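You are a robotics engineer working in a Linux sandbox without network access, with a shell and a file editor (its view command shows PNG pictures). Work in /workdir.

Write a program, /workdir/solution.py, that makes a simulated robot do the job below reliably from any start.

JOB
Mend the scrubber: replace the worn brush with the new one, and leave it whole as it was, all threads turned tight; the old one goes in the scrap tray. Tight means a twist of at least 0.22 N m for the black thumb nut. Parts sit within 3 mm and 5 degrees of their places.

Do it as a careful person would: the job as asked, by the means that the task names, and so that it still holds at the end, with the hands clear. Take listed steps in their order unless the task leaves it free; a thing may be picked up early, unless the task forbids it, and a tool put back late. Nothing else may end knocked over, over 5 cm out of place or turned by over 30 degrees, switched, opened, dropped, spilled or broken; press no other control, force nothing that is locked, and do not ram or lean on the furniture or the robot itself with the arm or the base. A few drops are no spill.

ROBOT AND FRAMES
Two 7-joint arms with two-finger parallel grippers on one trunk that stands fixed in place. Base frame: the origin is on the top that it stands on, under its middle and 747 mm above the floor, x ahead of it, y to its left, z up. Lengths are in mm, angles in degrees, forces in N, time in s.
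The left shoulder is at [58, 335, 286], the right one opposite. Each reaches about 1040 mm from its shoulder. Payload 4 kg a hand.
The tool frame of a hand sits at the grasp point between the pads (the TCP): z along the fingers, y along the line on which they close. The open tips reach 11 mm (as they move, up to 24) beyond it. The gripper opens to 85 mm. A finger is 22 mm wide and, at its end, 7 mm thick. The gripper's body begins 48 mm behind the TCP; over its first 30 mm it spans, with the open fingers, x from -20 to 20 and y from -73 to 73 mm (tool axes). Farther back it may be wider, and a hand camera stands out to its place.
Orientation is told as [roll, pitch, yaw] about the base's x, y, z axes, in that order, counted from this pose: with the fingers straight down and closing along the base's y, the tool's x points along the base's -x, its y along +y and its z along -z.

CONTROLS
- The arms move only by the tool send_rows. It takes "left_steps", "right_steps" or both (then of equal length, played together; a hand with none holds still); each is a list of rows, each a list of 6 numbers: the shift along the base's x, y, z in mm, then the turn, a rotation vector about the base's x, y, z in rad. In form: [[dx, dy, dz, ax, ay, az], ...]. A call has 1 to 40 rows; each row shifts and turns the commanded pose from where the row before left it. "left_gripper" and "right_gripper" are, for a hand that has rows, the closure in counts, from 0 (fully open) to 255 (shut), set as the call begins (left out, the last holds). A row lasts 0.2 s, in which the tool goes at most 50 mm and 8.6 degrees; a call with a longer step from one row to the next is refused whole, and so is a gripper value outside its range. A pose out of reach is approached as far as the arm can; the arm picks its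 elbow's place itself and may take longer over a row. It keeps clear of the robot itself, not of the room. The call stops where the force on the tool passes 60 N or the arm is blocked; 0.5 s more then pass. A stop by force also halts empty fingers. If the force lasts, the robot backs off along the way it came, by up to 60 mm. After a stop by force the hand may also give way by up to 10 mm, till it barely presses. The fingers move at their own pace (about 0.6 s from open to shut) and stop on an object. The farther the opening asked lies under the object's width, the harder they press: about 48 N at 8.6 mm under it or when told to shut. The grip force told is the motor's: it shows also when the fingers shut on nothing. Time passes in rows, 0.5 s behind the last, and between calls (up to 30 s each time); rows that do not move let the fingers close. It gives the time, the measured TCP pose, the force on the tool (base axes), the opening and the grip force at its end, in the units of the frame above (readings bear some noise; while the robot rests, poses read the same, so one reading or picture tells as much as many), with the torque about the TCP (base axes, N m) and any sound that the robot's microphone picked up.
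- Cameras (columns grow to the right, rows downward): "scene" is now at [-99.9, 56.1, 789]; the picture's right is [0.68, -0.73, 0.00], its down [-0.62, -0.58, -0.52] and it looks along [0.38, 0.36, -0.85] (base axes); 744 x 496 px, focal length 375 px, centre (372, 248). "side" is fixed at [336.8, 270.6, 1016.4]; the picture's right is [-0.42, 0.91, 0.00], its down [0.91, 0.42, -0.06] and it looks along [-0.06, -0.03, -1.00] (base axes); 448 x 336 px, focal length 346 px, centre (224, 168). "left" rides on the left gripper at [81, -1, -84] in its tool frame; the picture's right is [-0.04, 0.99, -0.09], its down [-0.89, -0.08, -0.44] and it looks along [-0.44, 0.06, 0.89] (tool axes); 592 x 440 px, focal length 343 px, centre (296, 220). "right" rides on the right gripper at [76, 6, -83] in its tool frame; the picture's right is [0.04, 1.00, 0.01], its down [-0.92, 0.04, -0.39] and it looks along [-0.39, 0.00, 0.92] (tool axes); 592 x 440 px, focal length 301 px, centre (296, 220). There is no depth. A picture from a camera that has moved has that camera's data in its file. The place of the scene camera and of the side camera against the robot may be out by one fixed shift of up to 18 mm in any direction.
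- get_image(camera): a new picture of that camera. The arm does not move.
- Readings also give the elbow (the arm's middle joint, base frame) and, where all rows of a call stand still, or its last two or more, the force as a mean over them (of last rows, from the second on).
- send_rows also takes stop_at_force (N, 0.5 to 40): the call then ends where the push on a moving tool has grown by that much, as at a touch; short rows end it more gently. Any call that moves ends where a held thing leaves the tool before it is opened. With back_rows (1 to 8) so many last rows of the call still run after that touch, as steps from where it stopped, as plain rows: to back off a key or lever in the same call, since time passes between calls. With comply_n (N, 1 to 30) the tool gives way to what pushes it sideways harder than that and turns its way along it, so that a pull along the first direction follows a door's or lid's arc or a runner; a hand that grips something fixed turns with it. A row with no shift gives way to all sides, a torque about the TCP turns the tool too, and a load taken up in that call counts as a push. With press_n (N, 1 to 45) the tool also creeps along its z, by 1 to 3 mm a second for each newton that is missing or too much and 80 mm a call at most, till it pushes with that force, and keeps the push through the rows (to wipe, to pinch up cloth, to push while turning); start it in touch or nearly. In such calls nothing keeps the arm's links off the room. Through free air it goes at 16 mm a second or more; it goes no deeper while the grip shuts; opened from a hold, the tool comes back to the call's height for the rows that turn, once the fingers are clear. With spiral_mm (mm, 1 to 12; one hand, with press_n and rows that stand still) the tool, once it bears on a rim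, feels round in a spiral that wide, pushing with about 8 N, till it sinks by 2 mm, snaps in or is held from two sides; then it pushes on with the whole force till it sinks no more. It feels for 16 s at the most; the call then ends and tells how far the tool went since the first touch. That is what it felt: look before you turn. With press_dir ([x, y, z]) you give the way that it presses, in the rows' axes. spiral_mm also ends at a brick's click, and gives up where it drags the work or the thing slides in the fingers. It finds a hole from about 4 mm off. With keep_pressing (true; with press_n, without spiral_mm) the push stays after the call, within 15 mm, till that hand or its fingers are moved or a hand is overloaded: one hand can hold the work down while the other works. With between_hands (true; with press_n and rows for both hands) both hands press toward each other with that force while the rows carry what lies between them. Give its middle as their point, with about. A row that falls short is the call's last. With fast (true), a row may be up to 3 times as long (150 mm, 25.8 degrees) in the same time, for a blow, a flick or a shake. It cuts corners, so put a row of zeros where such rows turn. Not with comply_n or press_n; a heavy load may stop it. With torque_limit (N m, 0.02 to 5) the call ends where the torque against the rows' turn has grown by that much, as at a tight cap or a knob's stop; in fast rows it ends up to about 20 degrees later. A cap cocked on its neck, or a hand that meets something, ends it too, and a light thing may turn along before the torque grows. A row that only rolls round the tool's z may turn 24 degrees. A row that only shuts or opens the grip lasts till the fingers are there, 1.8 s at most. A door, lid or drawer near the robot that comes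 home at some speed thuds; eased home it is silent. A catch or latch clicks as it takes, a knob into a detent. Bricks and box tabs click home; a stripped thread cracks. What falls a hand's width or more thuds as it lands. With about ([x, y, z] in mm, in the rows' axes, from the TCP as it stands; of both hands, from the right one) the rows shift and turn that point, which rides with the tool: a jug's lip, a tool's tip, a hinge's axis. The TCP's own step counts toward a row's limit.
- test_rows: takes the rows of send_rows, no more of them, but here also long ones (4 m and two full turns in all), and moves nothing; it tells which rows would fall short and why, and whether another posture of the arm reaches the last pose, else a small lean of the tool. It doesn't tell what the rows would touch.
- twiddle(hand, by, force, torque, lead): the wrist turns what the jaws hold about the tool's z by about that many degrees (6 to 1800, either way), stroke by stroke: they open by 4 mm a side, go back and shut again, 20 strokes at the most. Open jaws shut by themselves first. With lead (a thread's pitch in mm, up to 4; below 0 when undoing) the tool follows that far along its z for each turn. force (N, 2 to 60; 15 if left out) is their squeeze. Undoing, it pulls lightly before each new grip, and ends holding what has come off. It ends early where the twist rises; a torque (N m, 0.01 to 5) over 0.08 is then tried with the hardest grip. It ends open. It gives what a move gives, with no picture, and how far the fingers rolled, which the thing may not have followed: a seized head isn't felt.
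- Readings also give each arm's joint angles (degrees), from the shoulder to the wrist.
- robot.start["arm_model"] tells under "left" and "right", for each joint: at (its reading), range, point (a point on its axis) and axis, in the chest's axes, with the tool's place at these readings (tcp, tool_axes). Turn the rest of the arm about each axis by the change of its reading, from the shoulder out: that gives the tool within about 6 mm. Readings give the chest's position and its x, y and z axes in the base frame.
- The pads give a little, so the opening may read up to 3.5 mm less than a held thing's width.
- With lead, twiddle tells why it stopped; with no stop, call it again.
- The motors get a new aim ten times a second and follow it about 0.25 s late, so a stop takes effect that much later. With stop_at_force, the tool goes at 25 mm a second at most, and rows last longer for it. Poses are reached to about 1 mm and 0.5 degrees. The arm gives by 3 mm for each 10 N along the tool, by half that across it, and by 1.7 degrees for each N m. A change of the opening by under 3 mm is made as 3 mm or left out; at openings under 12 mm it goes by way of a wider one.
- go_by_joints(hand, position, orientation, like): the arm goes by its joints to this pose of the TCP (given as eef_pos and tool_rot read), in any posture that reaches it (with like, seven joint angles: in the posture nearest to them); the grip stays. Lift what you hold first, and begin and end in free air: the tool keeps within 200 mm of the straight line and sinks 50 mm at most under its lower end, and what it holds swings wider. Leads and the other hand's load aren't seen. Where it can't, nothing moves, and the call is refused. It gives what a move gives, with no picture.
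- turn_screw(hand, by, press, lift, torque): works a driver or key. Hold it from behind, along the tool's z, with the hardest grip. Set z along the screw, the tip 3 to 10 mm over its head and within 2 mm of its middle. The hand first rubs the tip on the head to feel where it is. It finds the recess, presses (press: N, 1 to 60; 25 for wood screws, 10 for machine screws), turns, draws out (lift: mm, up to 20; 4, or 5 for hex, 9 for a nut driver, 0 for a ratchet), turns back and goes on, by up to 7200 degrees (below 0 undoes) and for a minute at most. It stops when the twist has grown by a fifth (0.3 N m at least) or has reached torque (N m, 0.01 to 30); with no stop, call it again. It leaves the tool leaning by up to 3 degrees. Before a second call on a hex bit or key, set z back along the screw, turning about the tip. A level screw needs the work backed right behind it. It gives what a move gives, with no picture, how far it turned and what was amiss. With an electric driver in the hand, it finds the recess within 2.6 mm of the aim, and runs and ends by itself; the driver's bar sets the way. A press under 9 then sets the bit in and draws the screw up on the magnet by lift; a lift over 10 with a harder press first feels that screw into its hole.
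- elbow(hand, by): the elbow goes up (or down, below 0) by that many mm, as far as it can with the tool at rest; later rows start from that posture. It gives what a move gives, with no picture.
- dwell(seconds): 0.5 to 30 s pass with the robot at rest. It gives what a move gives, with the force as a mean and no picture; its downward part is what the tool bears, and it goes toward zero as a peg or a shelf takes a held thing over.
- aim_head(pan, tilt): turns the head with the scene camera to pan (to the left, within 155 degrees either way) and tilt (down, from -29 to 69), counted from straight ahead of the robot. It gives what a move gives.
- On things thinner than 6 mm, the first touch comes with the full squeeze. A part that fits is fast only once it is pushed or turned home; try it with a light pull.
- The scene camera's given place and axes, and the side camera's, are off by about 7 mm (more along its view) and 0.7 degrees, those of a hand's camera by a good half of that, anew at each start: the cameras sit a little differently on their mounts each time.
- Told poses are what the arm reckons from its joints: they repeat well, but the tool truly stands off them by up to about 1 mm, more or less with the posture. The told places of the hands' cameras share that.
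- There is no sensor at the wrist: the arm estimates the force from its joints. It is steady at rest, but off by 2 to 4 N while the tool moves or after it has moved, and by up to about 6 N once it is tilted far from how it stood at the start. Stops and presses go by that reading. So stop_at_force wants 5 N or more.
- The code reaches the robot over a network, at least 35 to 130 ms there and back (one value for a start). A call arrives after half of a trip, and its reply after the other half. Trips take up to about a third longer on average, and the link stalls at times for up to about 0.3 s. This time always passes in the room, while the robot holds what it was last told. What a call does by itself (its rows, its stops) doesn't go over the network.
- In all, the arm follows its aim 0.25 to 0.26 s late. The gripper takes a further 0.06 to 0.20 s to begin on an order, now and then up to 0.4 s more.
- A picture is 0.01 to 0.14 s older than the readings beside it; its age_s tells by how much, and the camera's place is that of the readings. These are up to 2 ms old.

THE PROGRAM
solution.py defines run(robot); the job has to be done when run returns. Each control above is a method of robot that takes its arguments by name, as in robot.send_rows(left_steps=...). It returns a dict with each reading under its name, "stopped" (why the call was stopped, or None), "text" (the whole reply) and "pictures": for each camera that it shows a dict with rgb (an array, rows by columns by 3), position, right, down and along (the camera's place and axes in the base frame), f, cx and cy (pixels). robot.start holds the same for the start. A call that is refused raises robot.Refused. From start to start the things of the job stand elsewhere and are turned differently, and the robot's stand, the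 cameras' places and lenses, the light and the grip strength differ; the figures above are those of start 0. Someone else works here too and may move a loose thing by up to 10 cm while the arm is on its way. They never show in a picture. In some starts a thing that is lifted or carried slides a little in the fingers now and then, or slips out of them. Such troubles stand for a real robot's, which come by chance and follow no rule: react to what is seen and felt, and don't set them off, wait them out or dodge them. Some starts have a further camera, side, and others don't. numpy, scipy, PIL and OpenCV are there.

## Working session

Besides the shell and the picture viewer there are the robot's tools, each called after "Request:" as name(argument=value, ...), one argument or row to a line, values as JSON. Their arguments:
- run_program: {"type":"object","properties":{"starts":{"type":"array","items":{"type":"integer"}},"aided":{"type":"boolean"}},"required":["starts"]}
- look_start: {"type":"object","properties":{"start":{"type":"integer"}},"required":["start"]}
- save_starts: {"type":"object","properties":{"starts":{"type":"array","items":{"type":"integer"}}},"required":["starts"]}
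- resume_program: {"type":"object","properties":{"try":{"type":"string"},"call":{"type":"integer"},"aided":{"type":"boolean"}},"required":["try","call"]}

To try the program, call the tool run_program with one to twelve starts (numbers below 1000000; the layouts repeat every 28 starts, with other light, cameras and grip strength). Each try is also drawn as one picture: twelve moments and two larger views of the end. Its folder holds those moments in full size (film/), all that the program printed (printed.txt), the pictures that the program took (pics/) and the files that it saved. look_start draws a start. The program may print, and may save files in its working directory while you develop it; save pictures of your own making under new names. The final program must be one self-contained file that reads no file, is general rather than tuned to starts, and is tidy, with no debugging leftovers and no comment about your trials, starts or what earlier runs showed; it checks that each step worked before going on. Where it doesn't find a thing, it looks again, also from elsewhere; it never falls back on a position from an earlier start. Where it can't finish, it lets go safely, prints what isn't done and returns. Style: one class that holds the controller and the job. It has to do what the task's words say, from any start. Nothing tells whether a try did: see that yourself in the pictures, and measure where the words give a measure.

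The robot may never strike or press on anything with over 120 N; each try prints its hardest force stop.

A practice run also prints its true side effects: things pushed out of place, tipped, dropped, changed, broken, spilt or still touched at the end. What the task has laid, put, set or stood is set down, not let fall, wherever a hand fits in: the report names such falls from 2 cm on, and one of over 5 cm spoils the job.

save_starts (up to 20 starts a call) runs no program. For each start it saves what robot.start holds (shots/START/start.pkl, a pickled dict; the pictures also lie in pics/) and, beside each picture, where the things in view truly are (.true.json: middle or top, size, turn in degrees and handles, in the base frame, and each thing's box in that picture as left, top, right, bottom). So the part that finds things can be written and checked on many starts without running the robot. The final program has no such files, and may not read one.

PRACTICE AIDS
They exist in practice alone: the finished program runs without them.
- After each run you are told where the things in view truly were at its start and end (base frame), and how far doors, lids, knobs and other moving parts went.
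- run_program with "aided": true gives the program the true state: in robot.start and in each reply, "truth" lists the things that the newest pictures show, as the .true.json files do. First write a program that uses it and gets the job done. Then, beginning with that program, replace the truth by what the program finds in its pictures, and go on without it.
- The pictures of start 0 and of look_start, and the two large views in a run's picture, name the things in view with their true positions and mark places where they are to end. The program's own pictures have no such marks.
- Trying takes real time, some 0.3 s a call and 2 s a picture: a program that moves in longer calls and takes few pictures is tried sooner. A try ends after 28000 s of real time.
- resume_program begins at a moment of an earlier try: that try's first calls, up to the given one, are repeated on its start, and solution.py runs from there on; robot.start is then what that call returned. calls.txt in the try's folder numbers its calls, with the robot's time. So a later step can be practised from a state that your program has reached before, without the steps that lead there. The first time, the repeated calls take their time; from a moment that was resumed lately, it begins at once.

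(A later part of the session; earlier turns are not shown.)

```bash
        if self.held_pose()[2, 3] > seat[2, 3] + 1.5:
            self.feel((seat[2, 3] - 6 - self.held_pose()[2, 3]) * UP, force=15)
        if abs(self.held_pose()[2, 3] - seat[2, 3]) > 2:
            raise RuntimeError(f"the {part.name} did not go onto the studs")
        part.mounted = True

    # ---------------------------------------------------------------- threads

    def plan_strokes(self, stud):
        """The lean of the tool and the range of headings in which a nut is best turned."""
        nut, place = self.nuts[stud], self.seat(NUT_TOP, stud)[:3, 3]
        headings = bearing(place - self.shoulder) + np.arange(-130, 131, 10)
        options = []
        for pitch in (0, 8, -8, 16, -16, 24, -24):
            grasp = self.grasp(nut, 0, pitch)
            costs = [self.effort(nut, frame(place, yaw) @ grasp) + self.strain(frame(place + 15 * UP, yaw) @ grasp)
                     for yaw in headings]
            for first, last in combinations(range(len(headings)), 2):
                if 6 <= last - first <= 20:
                    cost = max(costs[first:last + 1]) + abs(pitch) / 8 + 60 / (last - first)
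                    options.append(Record(cost=cost, grasp=grasp, pitch=pitch,
                                          ends=(headings[first], headings[last])))
        best = min(options, key=lambda option: option.cost)
        if not np.isfinite(best.cost):
            raise RuntimeError("a thumb nut is out of reach")
        return best

    def straddle(self, stud, end):
        """Put the open fingers round a nut on its stud, at one end of their stroke."""
        nut = self.nuts[stud]
        for _ in range(3):
            strokes = self.plan_strokes(stud)
            self.travel(self.within_reach(frame(nut.pose[:3, 3] + 50 * UP, strokes.ends[end]) @ strokes.grasp), 60)
            if self.see_part(nut, 8):
                goal = frame(nut.pose[:3, 3], strokes.ends[end]) @ strokes.grasp
                self.move(shifted(goal, 18 * UP), opening=self.loose_opening(nut))
                if self.feel((goal - self.aim)[:3, 3], pace=3):
                    raise RuntimeError("the fingers met something at a thumb nut")
                return strokes
            self.track_scrubber()
        raise RuntimeError("a thumb nut is not on its stud")

    def sweep(self, nut, strokes, start, end, rise=0.0, pace=12.0, **options):
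        """Turn the hand about a nut's axis. Gives the angle that it got through."""
        count = int(np.ceil(abs(end - start) / (min(pace, 8) if strokes.pitch else pace))) + 1
        self.send([frame(nut.pose[:3, 3] + share * rise * UP, start + share * (end - start)) @ strokes.grasp
                   for share in np.linspace(0, 1, count)], **options)
        middle = (start + end) / 2
        return abs(middle + wrap(bearing(self.tool[:3, 0]) - middle) - start)

    def take_nut(self, nut, strokes, heading):
        """Let go of a nut, turn back to a heading and grip it anew."""
        middle = np.mean(strokes.ends)
        now = middle + wrap(bearing(self.tool[:3, 0]) - middle)
        if abs(now - heading) > 2:
            self.grip(self.loose_opening(nut))
            self.sweep(nut, strokes, now, heading)
        self.grip(SHUT)
        if abs(self.opening - nut.width) > 5:
            raise RuntimeError("the fingers did not close on the thumb nut")

    def unscrew(self, stud):
        """Turn a nut loose, stroke by stroke, till a light pull lifts it off its stud."""
        nut, strokes = self.nuts[stud], self.straddle(stud, 0)
        start, end = strokes.ends
        free_height = self.seat(STUD_TOP - STUD_TIP)[2, 3] + nut.height
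        for _ in range(int(10 * 360 / (end - start))):
            self.take_nut(nut, strokes, start)
            rise = LEAD * (end - start) / 360
            self.sweep(nut, strokes, start, end, rise)
            nut.pose = at_height(nut.pose, min(nut.pose[2, 3] + rise, free_height))
            if nut.pose[2, 3] > free_height - 1.5 and self.comes_off():
                self.held, nut.grasp = nut, strokes.grasp
                return self.draw_off(nut)
        raise RuntimeError("a thumb nut does not come off")

    def comes_off(self):
        """Pull lightly at what the fingers hold, and tell whether it follows."""
        start, low = self.aim, self.tool[2, 3]
        for pull in (2.5, 5.0):
            self.send([shifted(start, pull * UP)] * 3)
            if self.tool[2, 3] < low + pull - 1.5 or self.reading("contact_force")[2] < -5:
                self.send([start])
                return False
        return True

    def tighten(self, stud, strokes):
        """Turn a nut down till it twice in a row resists with the full twist."""
        nut, (end, start) = self.nuts[stud], strokes.ends
        home, resisted = self.seat(NUT_TOP, stud)[2, 3], False
        remaining = 360 * (nut.pose[2, 3] - home) / LEAD
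        while remaining > -1000:
            self.take_nut(nut, strokes, start)
            sink = min(LEAD * (start - end) / 360, nut.pose[2, 3] - home)
            turned = self.sweep(nut, strokes, start, end, -sink - 0.5, pace=4 if resisted else 9, torque_limit=TWIST)
            nut.pose = shifted(nut.pose, -sink * turned / (start - end) * UP)
            remaining -= max(turned, 20)
            if resisted and self.readings["stopped"] and turned < 25:
                self.grip(self.loose_opening(nut))
                self.move(self.within_reach(shifted(self.aim, 35 * UP)))
                return
            resisted = bool(self.readings["stopped"])
        raise RuntimeError("a thumb nut does not get tight")

    # ---------------------------------------------------------------- the job

    def survey(self):
        self.relief = None
        self.measure_scrubber()
        if not any(self.see_tray(shot) for shot in self.map_bench()[2:]):
            self.find_tray()
        away = unit((self.base - self.tray.pose)[:3, 3] * [1, 1, 0])
        guess = self.base[:3, 3] + 300 * away + (BOARD_TOP + self.new.height) * UP
        self.find_part(self.new, guess)
        board = norm((self.relief.points - self.new.pose[:3, 3])[..., :2], axis=2) < 200
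        self.relief.heights[board] = np.minimum(self.relief.heights[board], BOARD_TOP)

    def grasp_toward(self, part, places):
        """The easiest grasp of a part in which it can also be set down at one of the places."""
        return next((grasp for grasp in self.grasps(part)
                     if self.best_place(part, places(part), grasp.pose) is not None), None)

    def remove_nut(self, stud):
        nut = self.nuts[stud]
        if nut.mounted:
            self.unscrew(stud)
        else:
            self.pick(nut, lambda: self.grasp_toward(nut, self.parking_places))
        self.set_down(self.parking_places(nut))

    def remove_bar(self):
        self.track_scrubber()
        self.pick(self.bar, lambda: self.grasp_toward(self.bar, self.parking_places))
        self.set_down(self.parking_places(self.bar))

    def scrap_worn_brush(self):
        self.track_scrubber()
        self.pick(self.worn, lambda: self.grasp_toward(self.worn, self.tray_places))
        any(self.see_tray(self.look_at(self.tray.pose[:3, 3], 350, aside)) for aside in (0.55, -0.55))
        self.set_down(self.tray_places(self.worn))
        self.find_tray()
        if not self.in_tray(self.worn, self.worn.pose, 0):
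            raise RuntimeError("the worn brush is not in the tray")

    def grasp_for_seat(self, part, seats):
        """The grasp in which taking a part and putting it in one of the seats is easiest."""
        options = [(grasp.cost + self.effort(part, seat @ grasp.pose), grasp)
                   for grasp in self.grasps(part) for seat in seats]
        cost, grasp = min(options, key=lambda option: option[0], default=(np.inf, None))
        return grasp if np.isfinite(cost) else None

    def bring_near(self, part, seat):
        """Fetch a part that lies awkwardly to a place from which it can be put in its seat."""
        fitting = self.grasps(Record(**{**vars(part), "pose": seat}))[:1]
        if not fitting:
            raise RuntimeError(f"the seat of the {part.name} is out of reach")
        self.pick(part, lambda: next((
            grasp for grasp in self.grasps(part, range(-40, 41, 4) if part.is_brush else (0,))[:12]
            if self.best_place(part, self.parking_places(part), grasp.level, fitting[0].pose) is not None), None))
        self.set_down(self.parking_places(part), fitting[0].pose)

    def fit(self, part, top):
        """Put the new brush or the bar on the two studs."""
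        def seats():
            return [self.seat(top) @ frame(yaw=yaw) for yaw in ((0,) if part.is_brush else (0, 180))]

        if self.grasp_for_seat(part, seats()) is None:
            self.bring_near(part, self.seat(top))
        self.track_scrubber()
        self.pick(part, lambda: self.grasp_for_seat(part, seats()))
        self.slip_on(min(seats(), key=lambda seat: self.effort(part, seat @ part.grasp)))
        self.release()

    def fit_nut(self, stud):
        nut = self.nuts[stud]
        if nut.mounted:
            self.remove_nut(stud)
        self.track_scrubber()
        strokes = self.plan_strokes(stud)
        self.pick(nut, lambda: next((grasp for grasp in self.grasps(nut) if grasp.pitch == strokes.pitch), None))
        nut.grasp = frame(yaw=-bearing(nut.grasp[:3, 0])) @ nut.grasp
        seat = frame(self.seat(STUD_TOP - STUD_TIP, stud)[:3, 3] + nut.height * UP, strokes.ends[1])
        self.slip_on(seat)
        nut.pose, self.held = seat, None
        self.tighten(stud, strokes)
        self.find_part(nut, nut.pose[:3, 3])
        if abs(nut.pose[2, 3] - self.seat(NUT_TOP, stud)[2, 3]) > 2.5:
            raise RuntimeError("a thumb nut jams above the bar")

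    def check_nut(self, stud):
        self.tighten(stud, self.straddle(stud, 1))

    def let_go(self):
        """After a mishap: set down what is held, and bring the hand clear."""
        self.aim = self.tool
        if self.held and not self.held.mounted:
            self.set_down(self.parking_places(self.held))
        else:
            self.held = None
            self.grip(min(self.opening + 14, OPEN))
            self.move(self.within_reach(shifted(self.aim, 50 * UP)))

    def attempt(self, step, *arguments):
        """Do one step, starting it afresh after a mishap. Tells whether it got done."""
        for _ in range(5):
            try:
                step(*arguments)
                return True
            except (RuntimeError, self.robot.Refused) as mishap:
                print(f"Mishap: {mishap}.")
            for _ in range(2):
                try:
                    self.let_go()
                    break
                except (RuntimeError, self.robot.Refused) as mishap:
                    print(f"Mishap while letting go: {mishap}.")
        return False

    def mend(self):
        steps = [("find the scrubber, the tray and the new brush", self.survey),
                 ("take off the first nut", self.remove_nut, 0),
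                 ("take off the second nut", self.remove_nut, 1),
                 ("take off the clamp bar", self.remove_bar),
                 ("put the worn brush in the tray", self.scrap_worn_brush),
                 ("fit the new brush", lambda: self.fit(self.new, BRUSH_TOP)),
                 ("fit the clamp bar", lambda: self.fit(self.bar, BAR_TOP)),
                 ("fit and tighten the first nut", self.fit_nut, 0),
                 ("fit and tighten the second nut", self.fit_nut, 1),
                 ("check that the third nut is tight", self.check_nut, 2),
                 ("check that the fourth nut is tight", self.check_nut, 3)]
        self.use("right")
        while steps and self.attempt(*steps[0][1:]):
            print(f"Done: {steps.pop(0)[0]}.")
        print("Not done: " + "; ".join(step[0] for step in steps) + "." if steps else "The scrubber is mended.")


def run(robot):
    ScrubberMender(robot).mend()
E
cat > tools/dev.py <<'E'


# ======== development wrapper (not part of the final program)
import pickle as _pk, sys as _sys, time as _time, traceback as _tb, functools as _ft
np.set_printoptions(precision=2, suppress=True, linewidth=200)
def _fmt(v):
    if isinstance(v, np.ndarray) and v.shape == (4, 4):
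        return '<%.1f %.1f %.1f y%.1f t%.1f>' % (*v[:3, 3], bearing(v[:3, 0]), np.degrees(np.arccos(min(1, abs(v[2, 2])))))
    if isinstance(v, Record):
        if hasattr(v, 'name'): return v.name + (_fmt(v.pose) if v.pose is not None else '')
        if hasattr(v, 'rgb'): return 'shot'
        return '{' + ' '.join('%s=%s' % (k, _fmt(x)) for k, x in vars(v).items() if k not in ('level', 'corners')) + '}'
    if isinstance(v, (list, tuple)): return '[' + ','.join(_fmt(x) for x in v[:4]) + ']'
    if isinstance(v, float): return '%.2f' % v
    if callable(v) or hasattr(v, '__next__'): return '.'
    return str(v).replace('\n', '')[:160]
class _Spy:
    def __init__(s, robot, log):
        s.r, s.log, s.n = robot, log, 0
        s.start, s.Refused = robot.start, robot.Refused
        s.f = open('replies.pkl', 'wb') if not hasattr(robot, 'offline') else None
        s.dump('start', {}, robot.start)
    def dump(s, name, kw, r):
        if s.f:
            if isinstance(r, dict):
                r = dict(r); r['pictures'] = {c: {**p, 'rgb': cv2.imencode('.png', p['rgb'])[1].tobytes()} for c, p in r.get('pictures', {}).items()}
            _pk.dump((name, kw, r), s.f); s.f.flush()
    def __getattr__(s, name):
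        def call(**kw):
            try: r = getattr(s.r, name)(**kw)
            except s.Refused as e:
                s.dump(name, kw, str(e)); s.log.write('      REFUSED %s %s\n' % (name, e)); raise
            s.n += 1; s.dump(name, kw, r)
            h = s.m.hand
            if h + '_eef_pos' in r:
                extra = [l[:170] for l in r['text'].split('\n') if not l.startswith(('left_', 'right_', 'time_s', 'chest', 'head')) and 'joints allow' not in l]
                extra = [l.split(': the force on the tool changed')[0] for l in extra]
                o = {k: (len(v) if k.endswith('steps') else v) for k, v in kw.items()}
                s.log.write('      #%d t%.0f %s %s %s F%s T%s w%s ff%s q%s %s\n' % (s.n, r['time_s'], list(o.values()) if name == 'send_rows' else name, r[h + '_eef_pos'], r[h + '_tool_rot'], r[h + '_contact_force'], r[h + '_ft_torque'][2], r[h + '_gripper_width'], round(r[h + '_finger_force']), [round(q) for q in r[h + '_joint angles']], extra or ''))
            else: s.log.write('      #%d %s\n' % (s.n, name))
            return r
        return call
_TRACE = '''find_scrubber match_scrubber calibrate goldness track_scrubber see_tray find_part see_part pick see_held set_down slip_on plan_strokes
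 unscrew comes_off tighten bring_near best_place let_go measure_scrubber release stand_up'''.split()
def run(robot):
    log = open('log.txt', 'w', buffering=1)
    spy = _Spy(robot, log); m = spy.m = ScrubberMender(spy); robot_ref.append(m)
    def wrapm(name):
        f = getattr(m, name)
        def g(*a, **k):
            before = _fmt(list(a)); gb = m.held.grasp.copy() if m.held and name == 'see_held' else None
            t = _time.process_time(); r = f(*a, **k); x = ''
            if name in ('track_scrubber', 'measure_scrubber'): x = 'base' + _fmt(m.base) + ' s%.4f' % m.scale
            if name == 'calibrate': x = 'mount' + _fmt(m.mount_error)
            if name == 'see_tray' and r: x = _fmt(m.tray.pose) + str(2 * m.tray.corners[-1])
            if name == 'see_held': x = 'moved' + _fmt(gb @ inv(m.held.grasp))
            if name in ('find_part', 'see_part', 'pick'): x = _fmt(a[0]) + (' grasp' + _fmt(a[0].grasp) if name == 'pick' else '')
            log.write('  @%d %s%s -> %s %s\n' % (spy.n, name, before, '' if r is None else _fmt(r), x))
            return r
        setattr(m, name, g)
    for n in _TRACE:
        if hasattr(m, n): wrapm(n)
    class Tee:
        def write(s, t):
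            log.write(('@%d ' % spy.n if t.strip() else '') + t)
            if t.strip() and not t.startswith('Done'): out.write(t + '\n')
        def flush(s): pass
    out = _sys.stdout; _sys.stdout = Tee()
    try: m.mend()
    except Exception: log.write(_tb.format_exc()); out.write(_tb.format_exc()[-600:])
    finally: _sys.stdout = out
robot_ref = []
E
cat > tools/build.sh <<'E'
cd /workdir; cat core.py tools/dev.py > solution.py; python3 -c "import solution"
E
sh tools/build.sh
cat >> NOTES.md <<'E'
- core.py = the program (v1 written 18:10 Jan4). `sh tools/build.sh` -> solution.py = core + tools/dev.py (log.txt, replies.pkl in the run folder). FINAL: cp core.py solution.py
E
```

```text
(no output)
```

Request:
run_program(
  starts=[1],
)

```text
start 1: the program ran to its end; ended at 975 s after 462 calls; force stops 0; side effects: none; picture: runs/009_start1/film.png
truly, at the start (base frame, mm): scrubber base middle [590.0, -392.0, 34.0], turned -59.0 degrees; new brush middle [754.0, -635.0, 28.0], turned -54.0 degrees; clamp bar middle [543.0, -312.0, 62.0], turned -59.0 degrees; side brush middle [631.0, -460.0, 30.0], turned 121.0 degrees; clamp bar middle [638.0, -471.0, 62.0], turned 121.0 degrees; black thumb nut middle [500.0, -338.0, 76.0], turned -59.0 degrees; black thumb nut middle [586.0, -287.0, 77.0], turned -127.0 degrees; black thumb nut middle [595.0, -497.0, 76.0], turned -59.0 degrees; black thumb nut middle [681.0, -446.0, 76.0], turned -59.0 degrees; worn brush middle [547.0, -318.0, 30.0], turned -59.0 degrees; scrub scrap top [330.0, -299.0, -5.0], turned -38.0 degrees; boot scrubber leaflet middle [735.0, -201.0, 119.0], turned -36.0 degrees; scrap tray middle [330.0, -299.0, 7.0], turned -38.0 degrees
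truly, at the end (base frame, mm): scrubber base middle [590.0, -393.0, 34.0], turned -59.0 degrees; new brush middle [549.0, -324.0, 30.0], turned -59.0 degrees; clamp bar middle [542.0, -313.0, 62.0], turned -59.0 degrees; side brush middle [632.0, -461.0, 30.0], turned 121.0 degrees; clamp bar middle [638.0, -472.0, 62.0], turned 121.0 degrees; black thumb nut middle [499.0, -340.0, 76.0], turned 22.0 degrees; black thumb nut middle [585.0, -288.0, 76.0], turned -54.0 degrees; black thumb nut middle [596.0, -498.0, 76.0], turned -79.0 degrees; black thumb nut middle [681.0, -446.0, 76.0], turned -93.0 degrees; worn brush middle [354.0, -300.0, 23.0], turned 142.0 degrees; scrub scrap top [330.0, -299.0, -5.0], turned -38.0 degrees; spares board middle [776.0, -670.0, -5.0], turned -50.0 degrees; boot scrubber leaflet middle [735.0, -201.0, 119.0], turned -36.0 degrees; scrap tray middle [330.0, -299.0, 7.0], turned -38.0 degrees
Mishap: the thumb nut does not sit in the fingers as it should.
The scrubber is mended.
```

```bash
cd /workdir; d=$(ls -d runs/* | tail -1); ls -la $d | head -12; grep -v '^      #' $d/log.txt | cut -c1-220 | head -120
```

```text
total 1724
drwxr-xr-x 4 agent agent    4096 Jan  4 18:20 .
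drwxr-xr-x 9 agent agent    4096 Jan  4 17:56 ..
-rw-r--r-- 1 agent agent   10009 Jan  1  1970 calls.txt
drwxr-xr-x 2 agent agent    4096 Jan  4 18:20 film
-rw-r--r-- 1 agent agent 1596006 Jan  1  1970 film.png
-rw-r--r-- 1 agent agent   64881 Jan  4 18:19 log.txt
drwxr-xr-x 2 agent agent    4096 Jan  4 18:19 pics
-rw-r--r-- 1 agent agent      88 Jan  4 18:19 printed.txt
-rw-r--r-- 1 agent agent   63946 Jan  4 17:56 solution.py
  @0 match_scrubber[shot,[400,0,79.00],900] -> [0.95,<578.9 -406.8 79.0 y30.0 t0.0>,0.95] 
  @0 match_scrubber[shot,[400,0,79.00],900] -> [0.73,<584.9 -400.0 79.0 y30.0 t0.0>,0.95] 
  @0 match_scrubber[shot,[400,0,79.00],900] -> [0.72,<1300.4 -366.8 79.0 y168.0 t0.0>,1.10] 
  @0 match_scrubber[shot,[400,0,79.00],900] -> [0.83,<586.7 -401.4 79.0 y30.0 t0.0>,1.00] 
  @5 match_scrubber[shot,[ 578.92 -406.79   79.  ],330] -> [0.93,<590.9 -393.3 79.0 y30.0 t0.0>,0.95] 
  @5 find_scrubber[] -> [[ 593.69 -496.99   96.1 ] [ 679.26 -447.59   96.1 ] [ 502.49 -339.02   96.1 ] [ 588.06 -289.62   96.1 ]] 
  @21 calibrate[[[ 593.69 -496.99   96.1 ] [ 679.26 -447.59   96.1 ] [ 502.49 -339.02   96.1 ] [ 588.06 -289.62   96.1 ]]] -> [[[ 596.25 -497.59   84.31] [ 682.32 -445.33   84.47] [ 499.71 -338.63   84.  ] [ 585.87 -286.
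  @21 goldness[[shot,shot,shot,shot],<639.3 -471.5 57.2 y31.3 t0.0>] -> 1.0267866 
  @21 goldness[[shot,shot,shot,shot],<542.8 -312.5 57.2 y-148.7 t0.0>] -> 0.10357189 
  @23 measure_scrubber[] ->  base<591.0 -392.0 -9.6 y-148.7 t0.0> s0.9685
  @33 see_tray[shot] -> False 
  @33 see_tray[shot] -> False 
  @33 see_tray[shot] -> True <331.7 -300.0 22.4 y-127.5 t0.0>[231.34 153.37   0.  ]
  @39 find_part[new brush,[ 873.77 -492.3    54.54]] ->  new brush<747.0 -623.9 57.5 y-144.0 t0.0>
@39 Done: find the scrubber, the tray and the new brush.
  @39 plan_strokes[0] -> {cost=7.28 grasp=<0.0 0.0 12.6 y0.0 t0.0> pitch=0 ends=[-125.25,-5.25]} 
  @41 see_part[thumb nut<585.9 -286.4 85.2 y0.0 t0.0>,8] -> True thumb nut<586.8 -286.5 85.2 y0.0 t0.0>
  @87 comes_off[] -> False 
  @93 comes_off[] -> False 
  @99 comes_off[] -> False 
  @105 comes_off[] -> False 
  @111 comes_off[] -> True 
  @112 unscrew[0] ->  
  @112 best_place[thumb nut<586.8 -286.5 91.1 y0.0 t0.0>,.,<0.0 0.0 12.6 y0.0 t0.0>] -> <437.8 -438.2 7.8 y-120.0 t0.0> 
  @117 release[] ->  
  @119 see_part[thumb nut<439.2 -438.5 7.8 y-119.8 t0.0>,15] -> True thumb nut<439.0 -438.3 7.8 y-119.8 t0.0>
  @119 set_down[.] ->  
@119 Done: take off the first nut.
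  @119 plan_strokes[1] -> {cost=3.77 grasp=<0.0 0.0 12.6 y0.0 t0.0> pitch=0 ends=[-101.11,98.89]} 
  @121 see_part[thumb nut<499.7 -338.6 84.0 y0.0 t0.0>,8] -> True thumb nut<500.5 -337.3 84.0 y0.0 t0.0>
  @159 comes_off[] -> False 
  @165 comes_off[] -> False 
  @171 comes_off[] -> True 
  @172 unscrew[1] ->  
  @172 best_place[thumb nut<500.5 -337.3 91.1 y0.0 t0.0>,.,<0.0 0.0 12.6 y0.0 t0.0>] -> <493.2 -211.6 7.8 y100.0 t0.0> 
  @177 release[] ->  
  @179 see_part[thumb nut<493.5 -211.2 7.8 y99.4 t0.0>,15] -> True thumb nut<494.2 -210.6 7.8 y99.4 t0.0>
  @179 set_down[.] ->  
@179 Done: take off the second nut.
  @181 track_scrubber[] ->  base<591.3 -391.8 -9.6 y-148.8 t0.0> s0.9685
  @181 best_place[clamp bar<543.1 -312.3 66.9 y-148.8 t0.0>,.,<3.3 -0.0 18.5 y180.0 t8.0>] -> <466.6 -543.5 0.1 y140.0 t0.0> 
  @190 pick[clamp bar<543.1 -312.3 66.9 y-148.8 t0.0>,.] ->  clamp bar<543.1 -312.3 66.9 y-148.8 t0.0> grasp<3.1 -0.0 18.5 y180.0 t8.0>
  @190 best_place[clamp bar<543.1 -312.3 66.9 y-148.8 t0.0>,.,<3.1 -0.0 18.5 y180.0 t8.0>] -> <466.6 -543.5 0.1 y140.0 t0.0> 
  @195 release[] ->  
  @197 see_part[clamp bar<467.2 -544.3 0.1 y140.2 t0.0>,15] -> True clamp bar<467.9 -545.2 1.2 y140.6 t0.0>
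  @197 set_down[.] ->  
@197 Done: take off the clamp bar.
  @199 track_scrubber[] ->  base<591.1 -391.7 -9.6 y-148.8 t0.0> s0.9685
  @199 best_place[worn brush<543.0 -312.2 57.2 y-148.9 t0.0>,.,<0.0 6.8 -0.3 y0.0 t0.0>] -> <358.1 -301.3 50.5 y52.5 t0.0> 
  @205 pick[worn brush<543.0 -312.2 57.2 y-148.9 t0.0>,.] ->  worn brush<543.0 -312.2 57.2 y-148.9 t0.0> grasp<0.3 6.8 0.4 y0.0 t0.0>
  @207 see_tray[shot] -> True <332.5 -302.7 22.4 y-127.4 t0.0>[231.23 157.96   0.  ]
  @207 best_place[worn brush<543.0 -312.2 57.2 y-148.9 t0.0>,.,<0.3 6.8 0.4 y0.0 t0.0>] -> <358.9 -304.0 50.5 y52.6 t0.0> 
  @212 release[] ->  
  @214 see_part[worn brush<359.7 -303.6 50.5 y52.5 t0.0>,15] -> True worn brush<359.9 -304.2 51.2 y53.0 t0.0>
  @214 set_down[.] ->  
  @216 see_tray[shot] -> True <331.4 -299.6 22.4 y-127.5 t0.0>[231.35 153.03   0.  ]
@216 Done: put the worn brush in the tray.
  @218 track_scrubber[] ->  base<591.2 -391.9 -9.6 y-148.8 t0.0> s0.9685
  @220 see_part[new brush<747.0 -623.9 57.5 y-144.0 t0.0>,8] -> True new brush<747.1 -624.4 56.0 y-143.9 t0.0>
  @226 see_held[3] ->  moved<0.1 0.1 -0.0 y-0.0 t0.0>
  @227 pick[new brush<747.0 -623.9 57.5 y-144.0 t0.0>,.] ->  new brush<747.1 -624.4 56.0 y-143.9 t0.0> grasp<5.8 12.5 -2.4 y180.0 t16.0>
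  @229 see_held[1.00] ->  moved<0.2 0.2 0.0 y-0.0 t0.0>
  @234 slip_on[<543.0 -312.4 57.2 y-148.8 t0.0>] ->  
  @236 release[] ->  
@236 Done: fit the new brush.
  @238 track_scrubber[] ->  base<591.1 -391.8 -9.6 y-148.8 t0.0> s0.9685
  @240 see_part[clamp bar<467.9 -545.2 1.2 y140.6 t0.0>,8] -> True clamp bar<467.9 -544.9 1.4 y140.6 t0.0>
  @244 see_held[3] ->  moved<0.0 -0.1 0.0 y0.2 t0.0>
  @245 pick[clamp bar<467.9 -545.2 1.2 y140.6 t0.0>,.] ->  clamp bar<467.9 -544.9 1.4 y140.6 t0.0> grasp<3.4 0.1 18.9 y179.8 t8.0>
  @247 see_held[1.00] ->  moved<0.3 0.5 -0.0 y-0.1 t0.0>
  @249 slip_on[<543.0 -312.3 66.9 y-148.8 t0.0>] ->  
  @251 release[] ->  
@251 Done: fit the clamp bar.
  @253 track_scrubber[] ->  base<591.0 -392.0 -9.6 y-148.7 t0.0> s0.9685
  @253 plan_strokes[0] -> {cost=7.28 grasp=<0.0 0.0 12.6 y0.0 t0.0> pitch=0 ends=[-125.25,-5.25]} 
  @255 see_part[thumb nut<439.0 -438.3 7.8 y-119.8 t0.0>,8] -> True thumb nut<438.5 -438.6 7.8 y-119.8 t0.0>
  @263 see_held[3] ->  moved<0.3 -1.2 0.0 y-0.0 t0.0>
  @264 pick[thumb nut<439.0 -438.3 7.8 y-119.8 t0.0>,.] ->  thumb nut<438.5 -438.6 7.8 y-119.8 t0.0> grasp<0.4 1.2 12.9 y60.0 t0.0>
  @266 see_held[1.00] ->  moved<0.3 -0.2 0.0 y0.0 t0.0>
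  @268 slip_on[<585.8 -286.4 91.1 y-5.2 t0.0>] ->  
  @340 tighten[0,{cost=7.28 grasp=<0.0 0.0 12.6 y0.0 t0.0> pitch=0 ends=[-125.25,-5.25]}] ->  
  @346 find_part[thumb nut<585.8 -286.4 84.3 y-5.2 t0.0>,[ 585.83 -286.37   84.32]] ->  thumb nut<587.0 -286.8 85.2 y0.0 t0.0>
@346 Done: fit and tighten the first nut.
  @348 track_scrubber[] ->  base<590.9 -392.0 -9.6 y-148.8 t0.0> s0.9685
  @348 plan_strokes[1] -> {cost=3.77 grasp=<0.0 0.0 12.6 y0.0 t0.0> pitch=0 ends=[-101.11,98.89]} 
  @350 see_part[thumb nut<494.2 -210.6 7.8 y99.4 t0.0>,8] -> True thumb nut<493.5 -210.7 7.8 y99.4 t0.0>
  @354 see_held[3] ->  moved<0.8 0.5 0.0 y0.0 t0.0>
  @355 pick[thumb nut<494.2 -210.6 7.8 y99.4 t0.0>,.] ->  thumb nut<493.5 -210.7 7.8 y99.4 t0.0> grasp<-0.3 -0.5 13.0 y-140.0 t0.0>
@357 Mishap: the thumb nut does not sit in the fingers as it should.
  @357 best_place[thumb nut<493.5 -210.7 7.8 y99.4 t0.0>,.,<0.5 0.2 13.0 y-0.0 t0.0>] -> <437.8 -438.2 7.8 y80.0 t0.0> 
  @362 release[] ->  
  @364 see_part[thumb nut<437.6 -437.8 7.8 y80.4 t0.0>,15] -> True thumb nut<438.2 -437.4 7.8 y80.4 t0.0>
  @364 set_down[.] ->  
  @364 let_go[] ->  
  @366 track_scrubber[] ->  base<590.8 -391.8 -9.6 y-148.7 t0.0> s0.9685
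  @366 plan_strokes[1] -> {cost=3.77 grasp=<0.0 0.0 12.6 y0.0 t0.0> pitch=0 ends=[-101.10,98.90]} 
  @368 see_part[thumb nut<438.2 -437.4 7.8 y80.4 t0.0>,8] -> True thumb nut<437.7 -437.1 7.8 y80.4 t0.0>
  @372 see_held[3] ->  moved<0.5 0.7 0.0 y0.0 t0.0>
  @373 pick[thumb nut<438.2 -437.4 7.8 y80.4 t0.0>,.] ->  thumb nut<437.7 -437.1 7.8 y80.4 t0.0> grasp<-0.7 -0.7 11.9 y-140.0 t0.0>
  @375 see_held[1.00] ->  moved<-0.6 -0.6 0.0 y0.0 t0.0>
  @379 slip_on[<499.4 -338.5 91.1 y98.9 t0.0>] ->  
  @428 tighten[1,{cost=3.77 grasp=<0.0 0.0 12.6 y0.0 t0.0> pitch=0 ends=[-101.10,98.90]}] ->  
  @434 find_part[thumb nut<499.4 -338.5 84.3 y98.9 t0.0>,[ 499.42 -338.5    84.31]] ->  thumb nut<499.8 -339.8 86.0 y0.0 t0.0>
@434 Done: fit and tighten the second nut.
  @434 plan_strokes[2] -> {cost=3.77 grasp=<0.0 0.0 12.6 y0.0 t0.0> pitch=0 ends=[-110.48,89.52]} 
  @436 see_part[thumb nut<682.0 -445.2 84.5 y0.0 t0.0>,8] -> True thumb nut<681.7 -446.1 84.5 y0.0 t0.0>
  @450 tighten[2,{cost=3.77 grasp=<0.0 0.0 12.6 y0.0 t0.0> pitch=0 ends=[-110.48,89.52]}] ->  
@450 Done: check that the third nut is tight.
  @450 plan_strokes[3] -> {cost=3.77 grasp=<0.0 0.0 12.6 y0.0 t0.0> pitch=0 ends=[-117.34,82.66]} 
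  @452 see_part[thumb nut<596.0 -497.4 84.3 y0.0 t0.0>,8] -> True thumb nut<596.2 -498.4 84.3 y0.0 t0.0>
  @462 tighten[3,{cost=3.77 grasp=<0.0 0.0 12.6 y0.0 t0.0> pitch=0 ends=[-117.34,82.66]}] ->  
@462 Done: check that the fourth nut is tight.
@462 The scrubber is mended.
```

```bash
cd /workdir && wc core.py && cat tools/dev.py && cat tools/build.sh && ls runs runs/009_start1
```

```text
 1115  6660 59619 core.py


# ======== development wrapper (not part of the final program)
import pickle as _pk, sys as _sys, time as _time, traceback as _tb, functools as _ft
np.set_printoptions(precision=2, suppress=True, linewidth=200)
def _fmt(v):
    if isinstance(v, np.ndarray) and v.shape == (4, 4):
        return '<%.1f %.1f %.1f y%.1f t%.1f>' % (*v[:3, 3], bearing(v[:3, 0]), np.degrees(np.arccos(min(1, abs(v[2, 2])))))
    if isinstance(v, Record):
        if hasattr(v, 'name'): return v.name + (_fmt(v.pose) if v.pose is not None else '')
        if hasattr(v, 'rgb'): return 'shot'
        return '{' + ' '.join('%s=%s' % (k, _fmt(x)) for k, x in vars(v).items() if k not in ('level', 'corners')) + '}'
    if isinstance(v, (list, tuple)): return '[' + ','.join(_fmt(x) for x in v[:4]) + ']'
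    if isinstance(v, float): return '%.2f' % v
    if callable(v) or hasattr(v, '__next__'): return '.'
    return str(v).replace('\n', '')[:160]
class _Spy:
    def __init__(s, robot, log):
        s.r, s.log, s.n = robot, log, 0
        s.start, s.Refused = robot.start, robot.Refused
        s.f = open('replies.pkl', 'wb') if not hasattr(robot, 'offline') else None
        s.dump('start', {}, robot.start)
    def dump(s, name, kw, r):
        if s.f:
            if isinstance(r, dict):
                r = dict(r); r['pictures'] = {c: {**p, 'rgb': cv2.imencode('.png', p['rgb'])[1].tobytes()} for c, p in r.get('pictures', {}).items()}
            _pk.dump((name, kw, r), s.f); s.f.flush()
    def __getattr__(s, name):
        def call(**kw):
            try: r = getattr(s.r, name)(**kw)
            except s.Refused as e:
                s.dump(name, kw, str(e)); s.log.write('      REFUSED %s %s\n' % (name, e)); raise
            s.n += 1; s.dump(name, kw, r)
            h = s.m.hand
            if h + '_eef_pos' in r:
                extra = [l[:170] for l in r['text'].split('\n') if not l.startswith(('left_', 'right_', 'time_s', 'chest', 'head')) and 'joints allow' not in l]
                extra = [l.split(': the force on the tool changed')[0] for l in extra]
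                o = {k: (len(v) if k.endswith('steps') else v) for k, v in kw.items()}
                s.log.write('      #%d t%.0f %s %s %s F%s T%s w%s ff%s q%s %s\n' % (s.n, r['time_s'], list(o.values()) if name == 'send_rows' else name, r[h + '_eef_pos'], r[h + '_tool_rot'], r[h + '_contact_force'], r[h + '_ft_torque'][2], r[h + '_gripper_width'], round(r[h + '_finger_force']), [round(q) for q in r[h + '_joint angles']], extra or ''))
            else: s.log.write('      #%d %s\n' % (s.n, name))
            return r
        return call
_TRACE = '''find_scrubber match_scrubber calibrate goldness track_scrubber see_tray find_part see_part pick see_held set_down slip_on plan_strokes
 unscrew comes_off tighten bring_near best_place let_go measure_scrubber release stand_up'''.split()
def run(robot):
    log = open('log.txt', 'w', buffering=1)
    spy = _Spy(robot, log); m = spy.m = ScrubberMender(spy); robot_ref.append(m)
    def wrapm(name):
        f = getattr(m, name)
        def g(*a, **k):
            before = _fmt(list(a)); gb = m.held.grasp.copy() if m.held and name == 'see_held' else None
            t = _time.process_time(); r = f(*a, **k); x = ''
            if name in ('track_scrubber', 'measure_scrubber'): x = 'base' + _fmt(m.base) + ' s%.4f' % m.scale
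            if name == 'calibrate': x = 'mount' + _fmt(m.mount_error)
            if name == 'see_tray' and r: x = _fmt(m.tray.pose) + str(2 * m.tray.corners[-1])
            if name == 'see_held': x = 'moved' + _fmt(gb @ inv(m.held.grasp))
            if name in ('find_part', 'see_part', 'pick'): x = _fmt(a[0]) + (' grasp' + _fmt(a[0].grasp) if name == 'pick' else '')
            log.write('  @%d %s%s -> %s %s\n' % (spy.n, name, before, '' if r is None else _fmt(r), x))
            return r
        setattr(m, name, g)
    for n in _TRACE:
        if hasattr(m, n): wrapm(n)
    class Tee:
        def write(s, t):
            log.write(('@%d ' % spy.n if t.strip() else '') + t)
            if t.strip() and not t.startswith('Done'): out.write(t + '\n')
        def flush(s): pass
    out = _sys.stdout; _sys.stdout = Tee()
    try: m.mend()
    except Exception: log.write(_tb.format_exc()); out.write(_tb.format_exc()[-600:])
    finally: _sys.stdout = out
robot_ref = []
cd /workdir; cat core.py tools/dev.py > solution.py; python3 -c "import solution"
runs:
003_start1
004_start1
005_start1
006_start1
007_start1
008_start1
009_start1

runs/009_start1:
calls.txt
film
film.png
log.txt
pics
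printed.txt
solution.py
```

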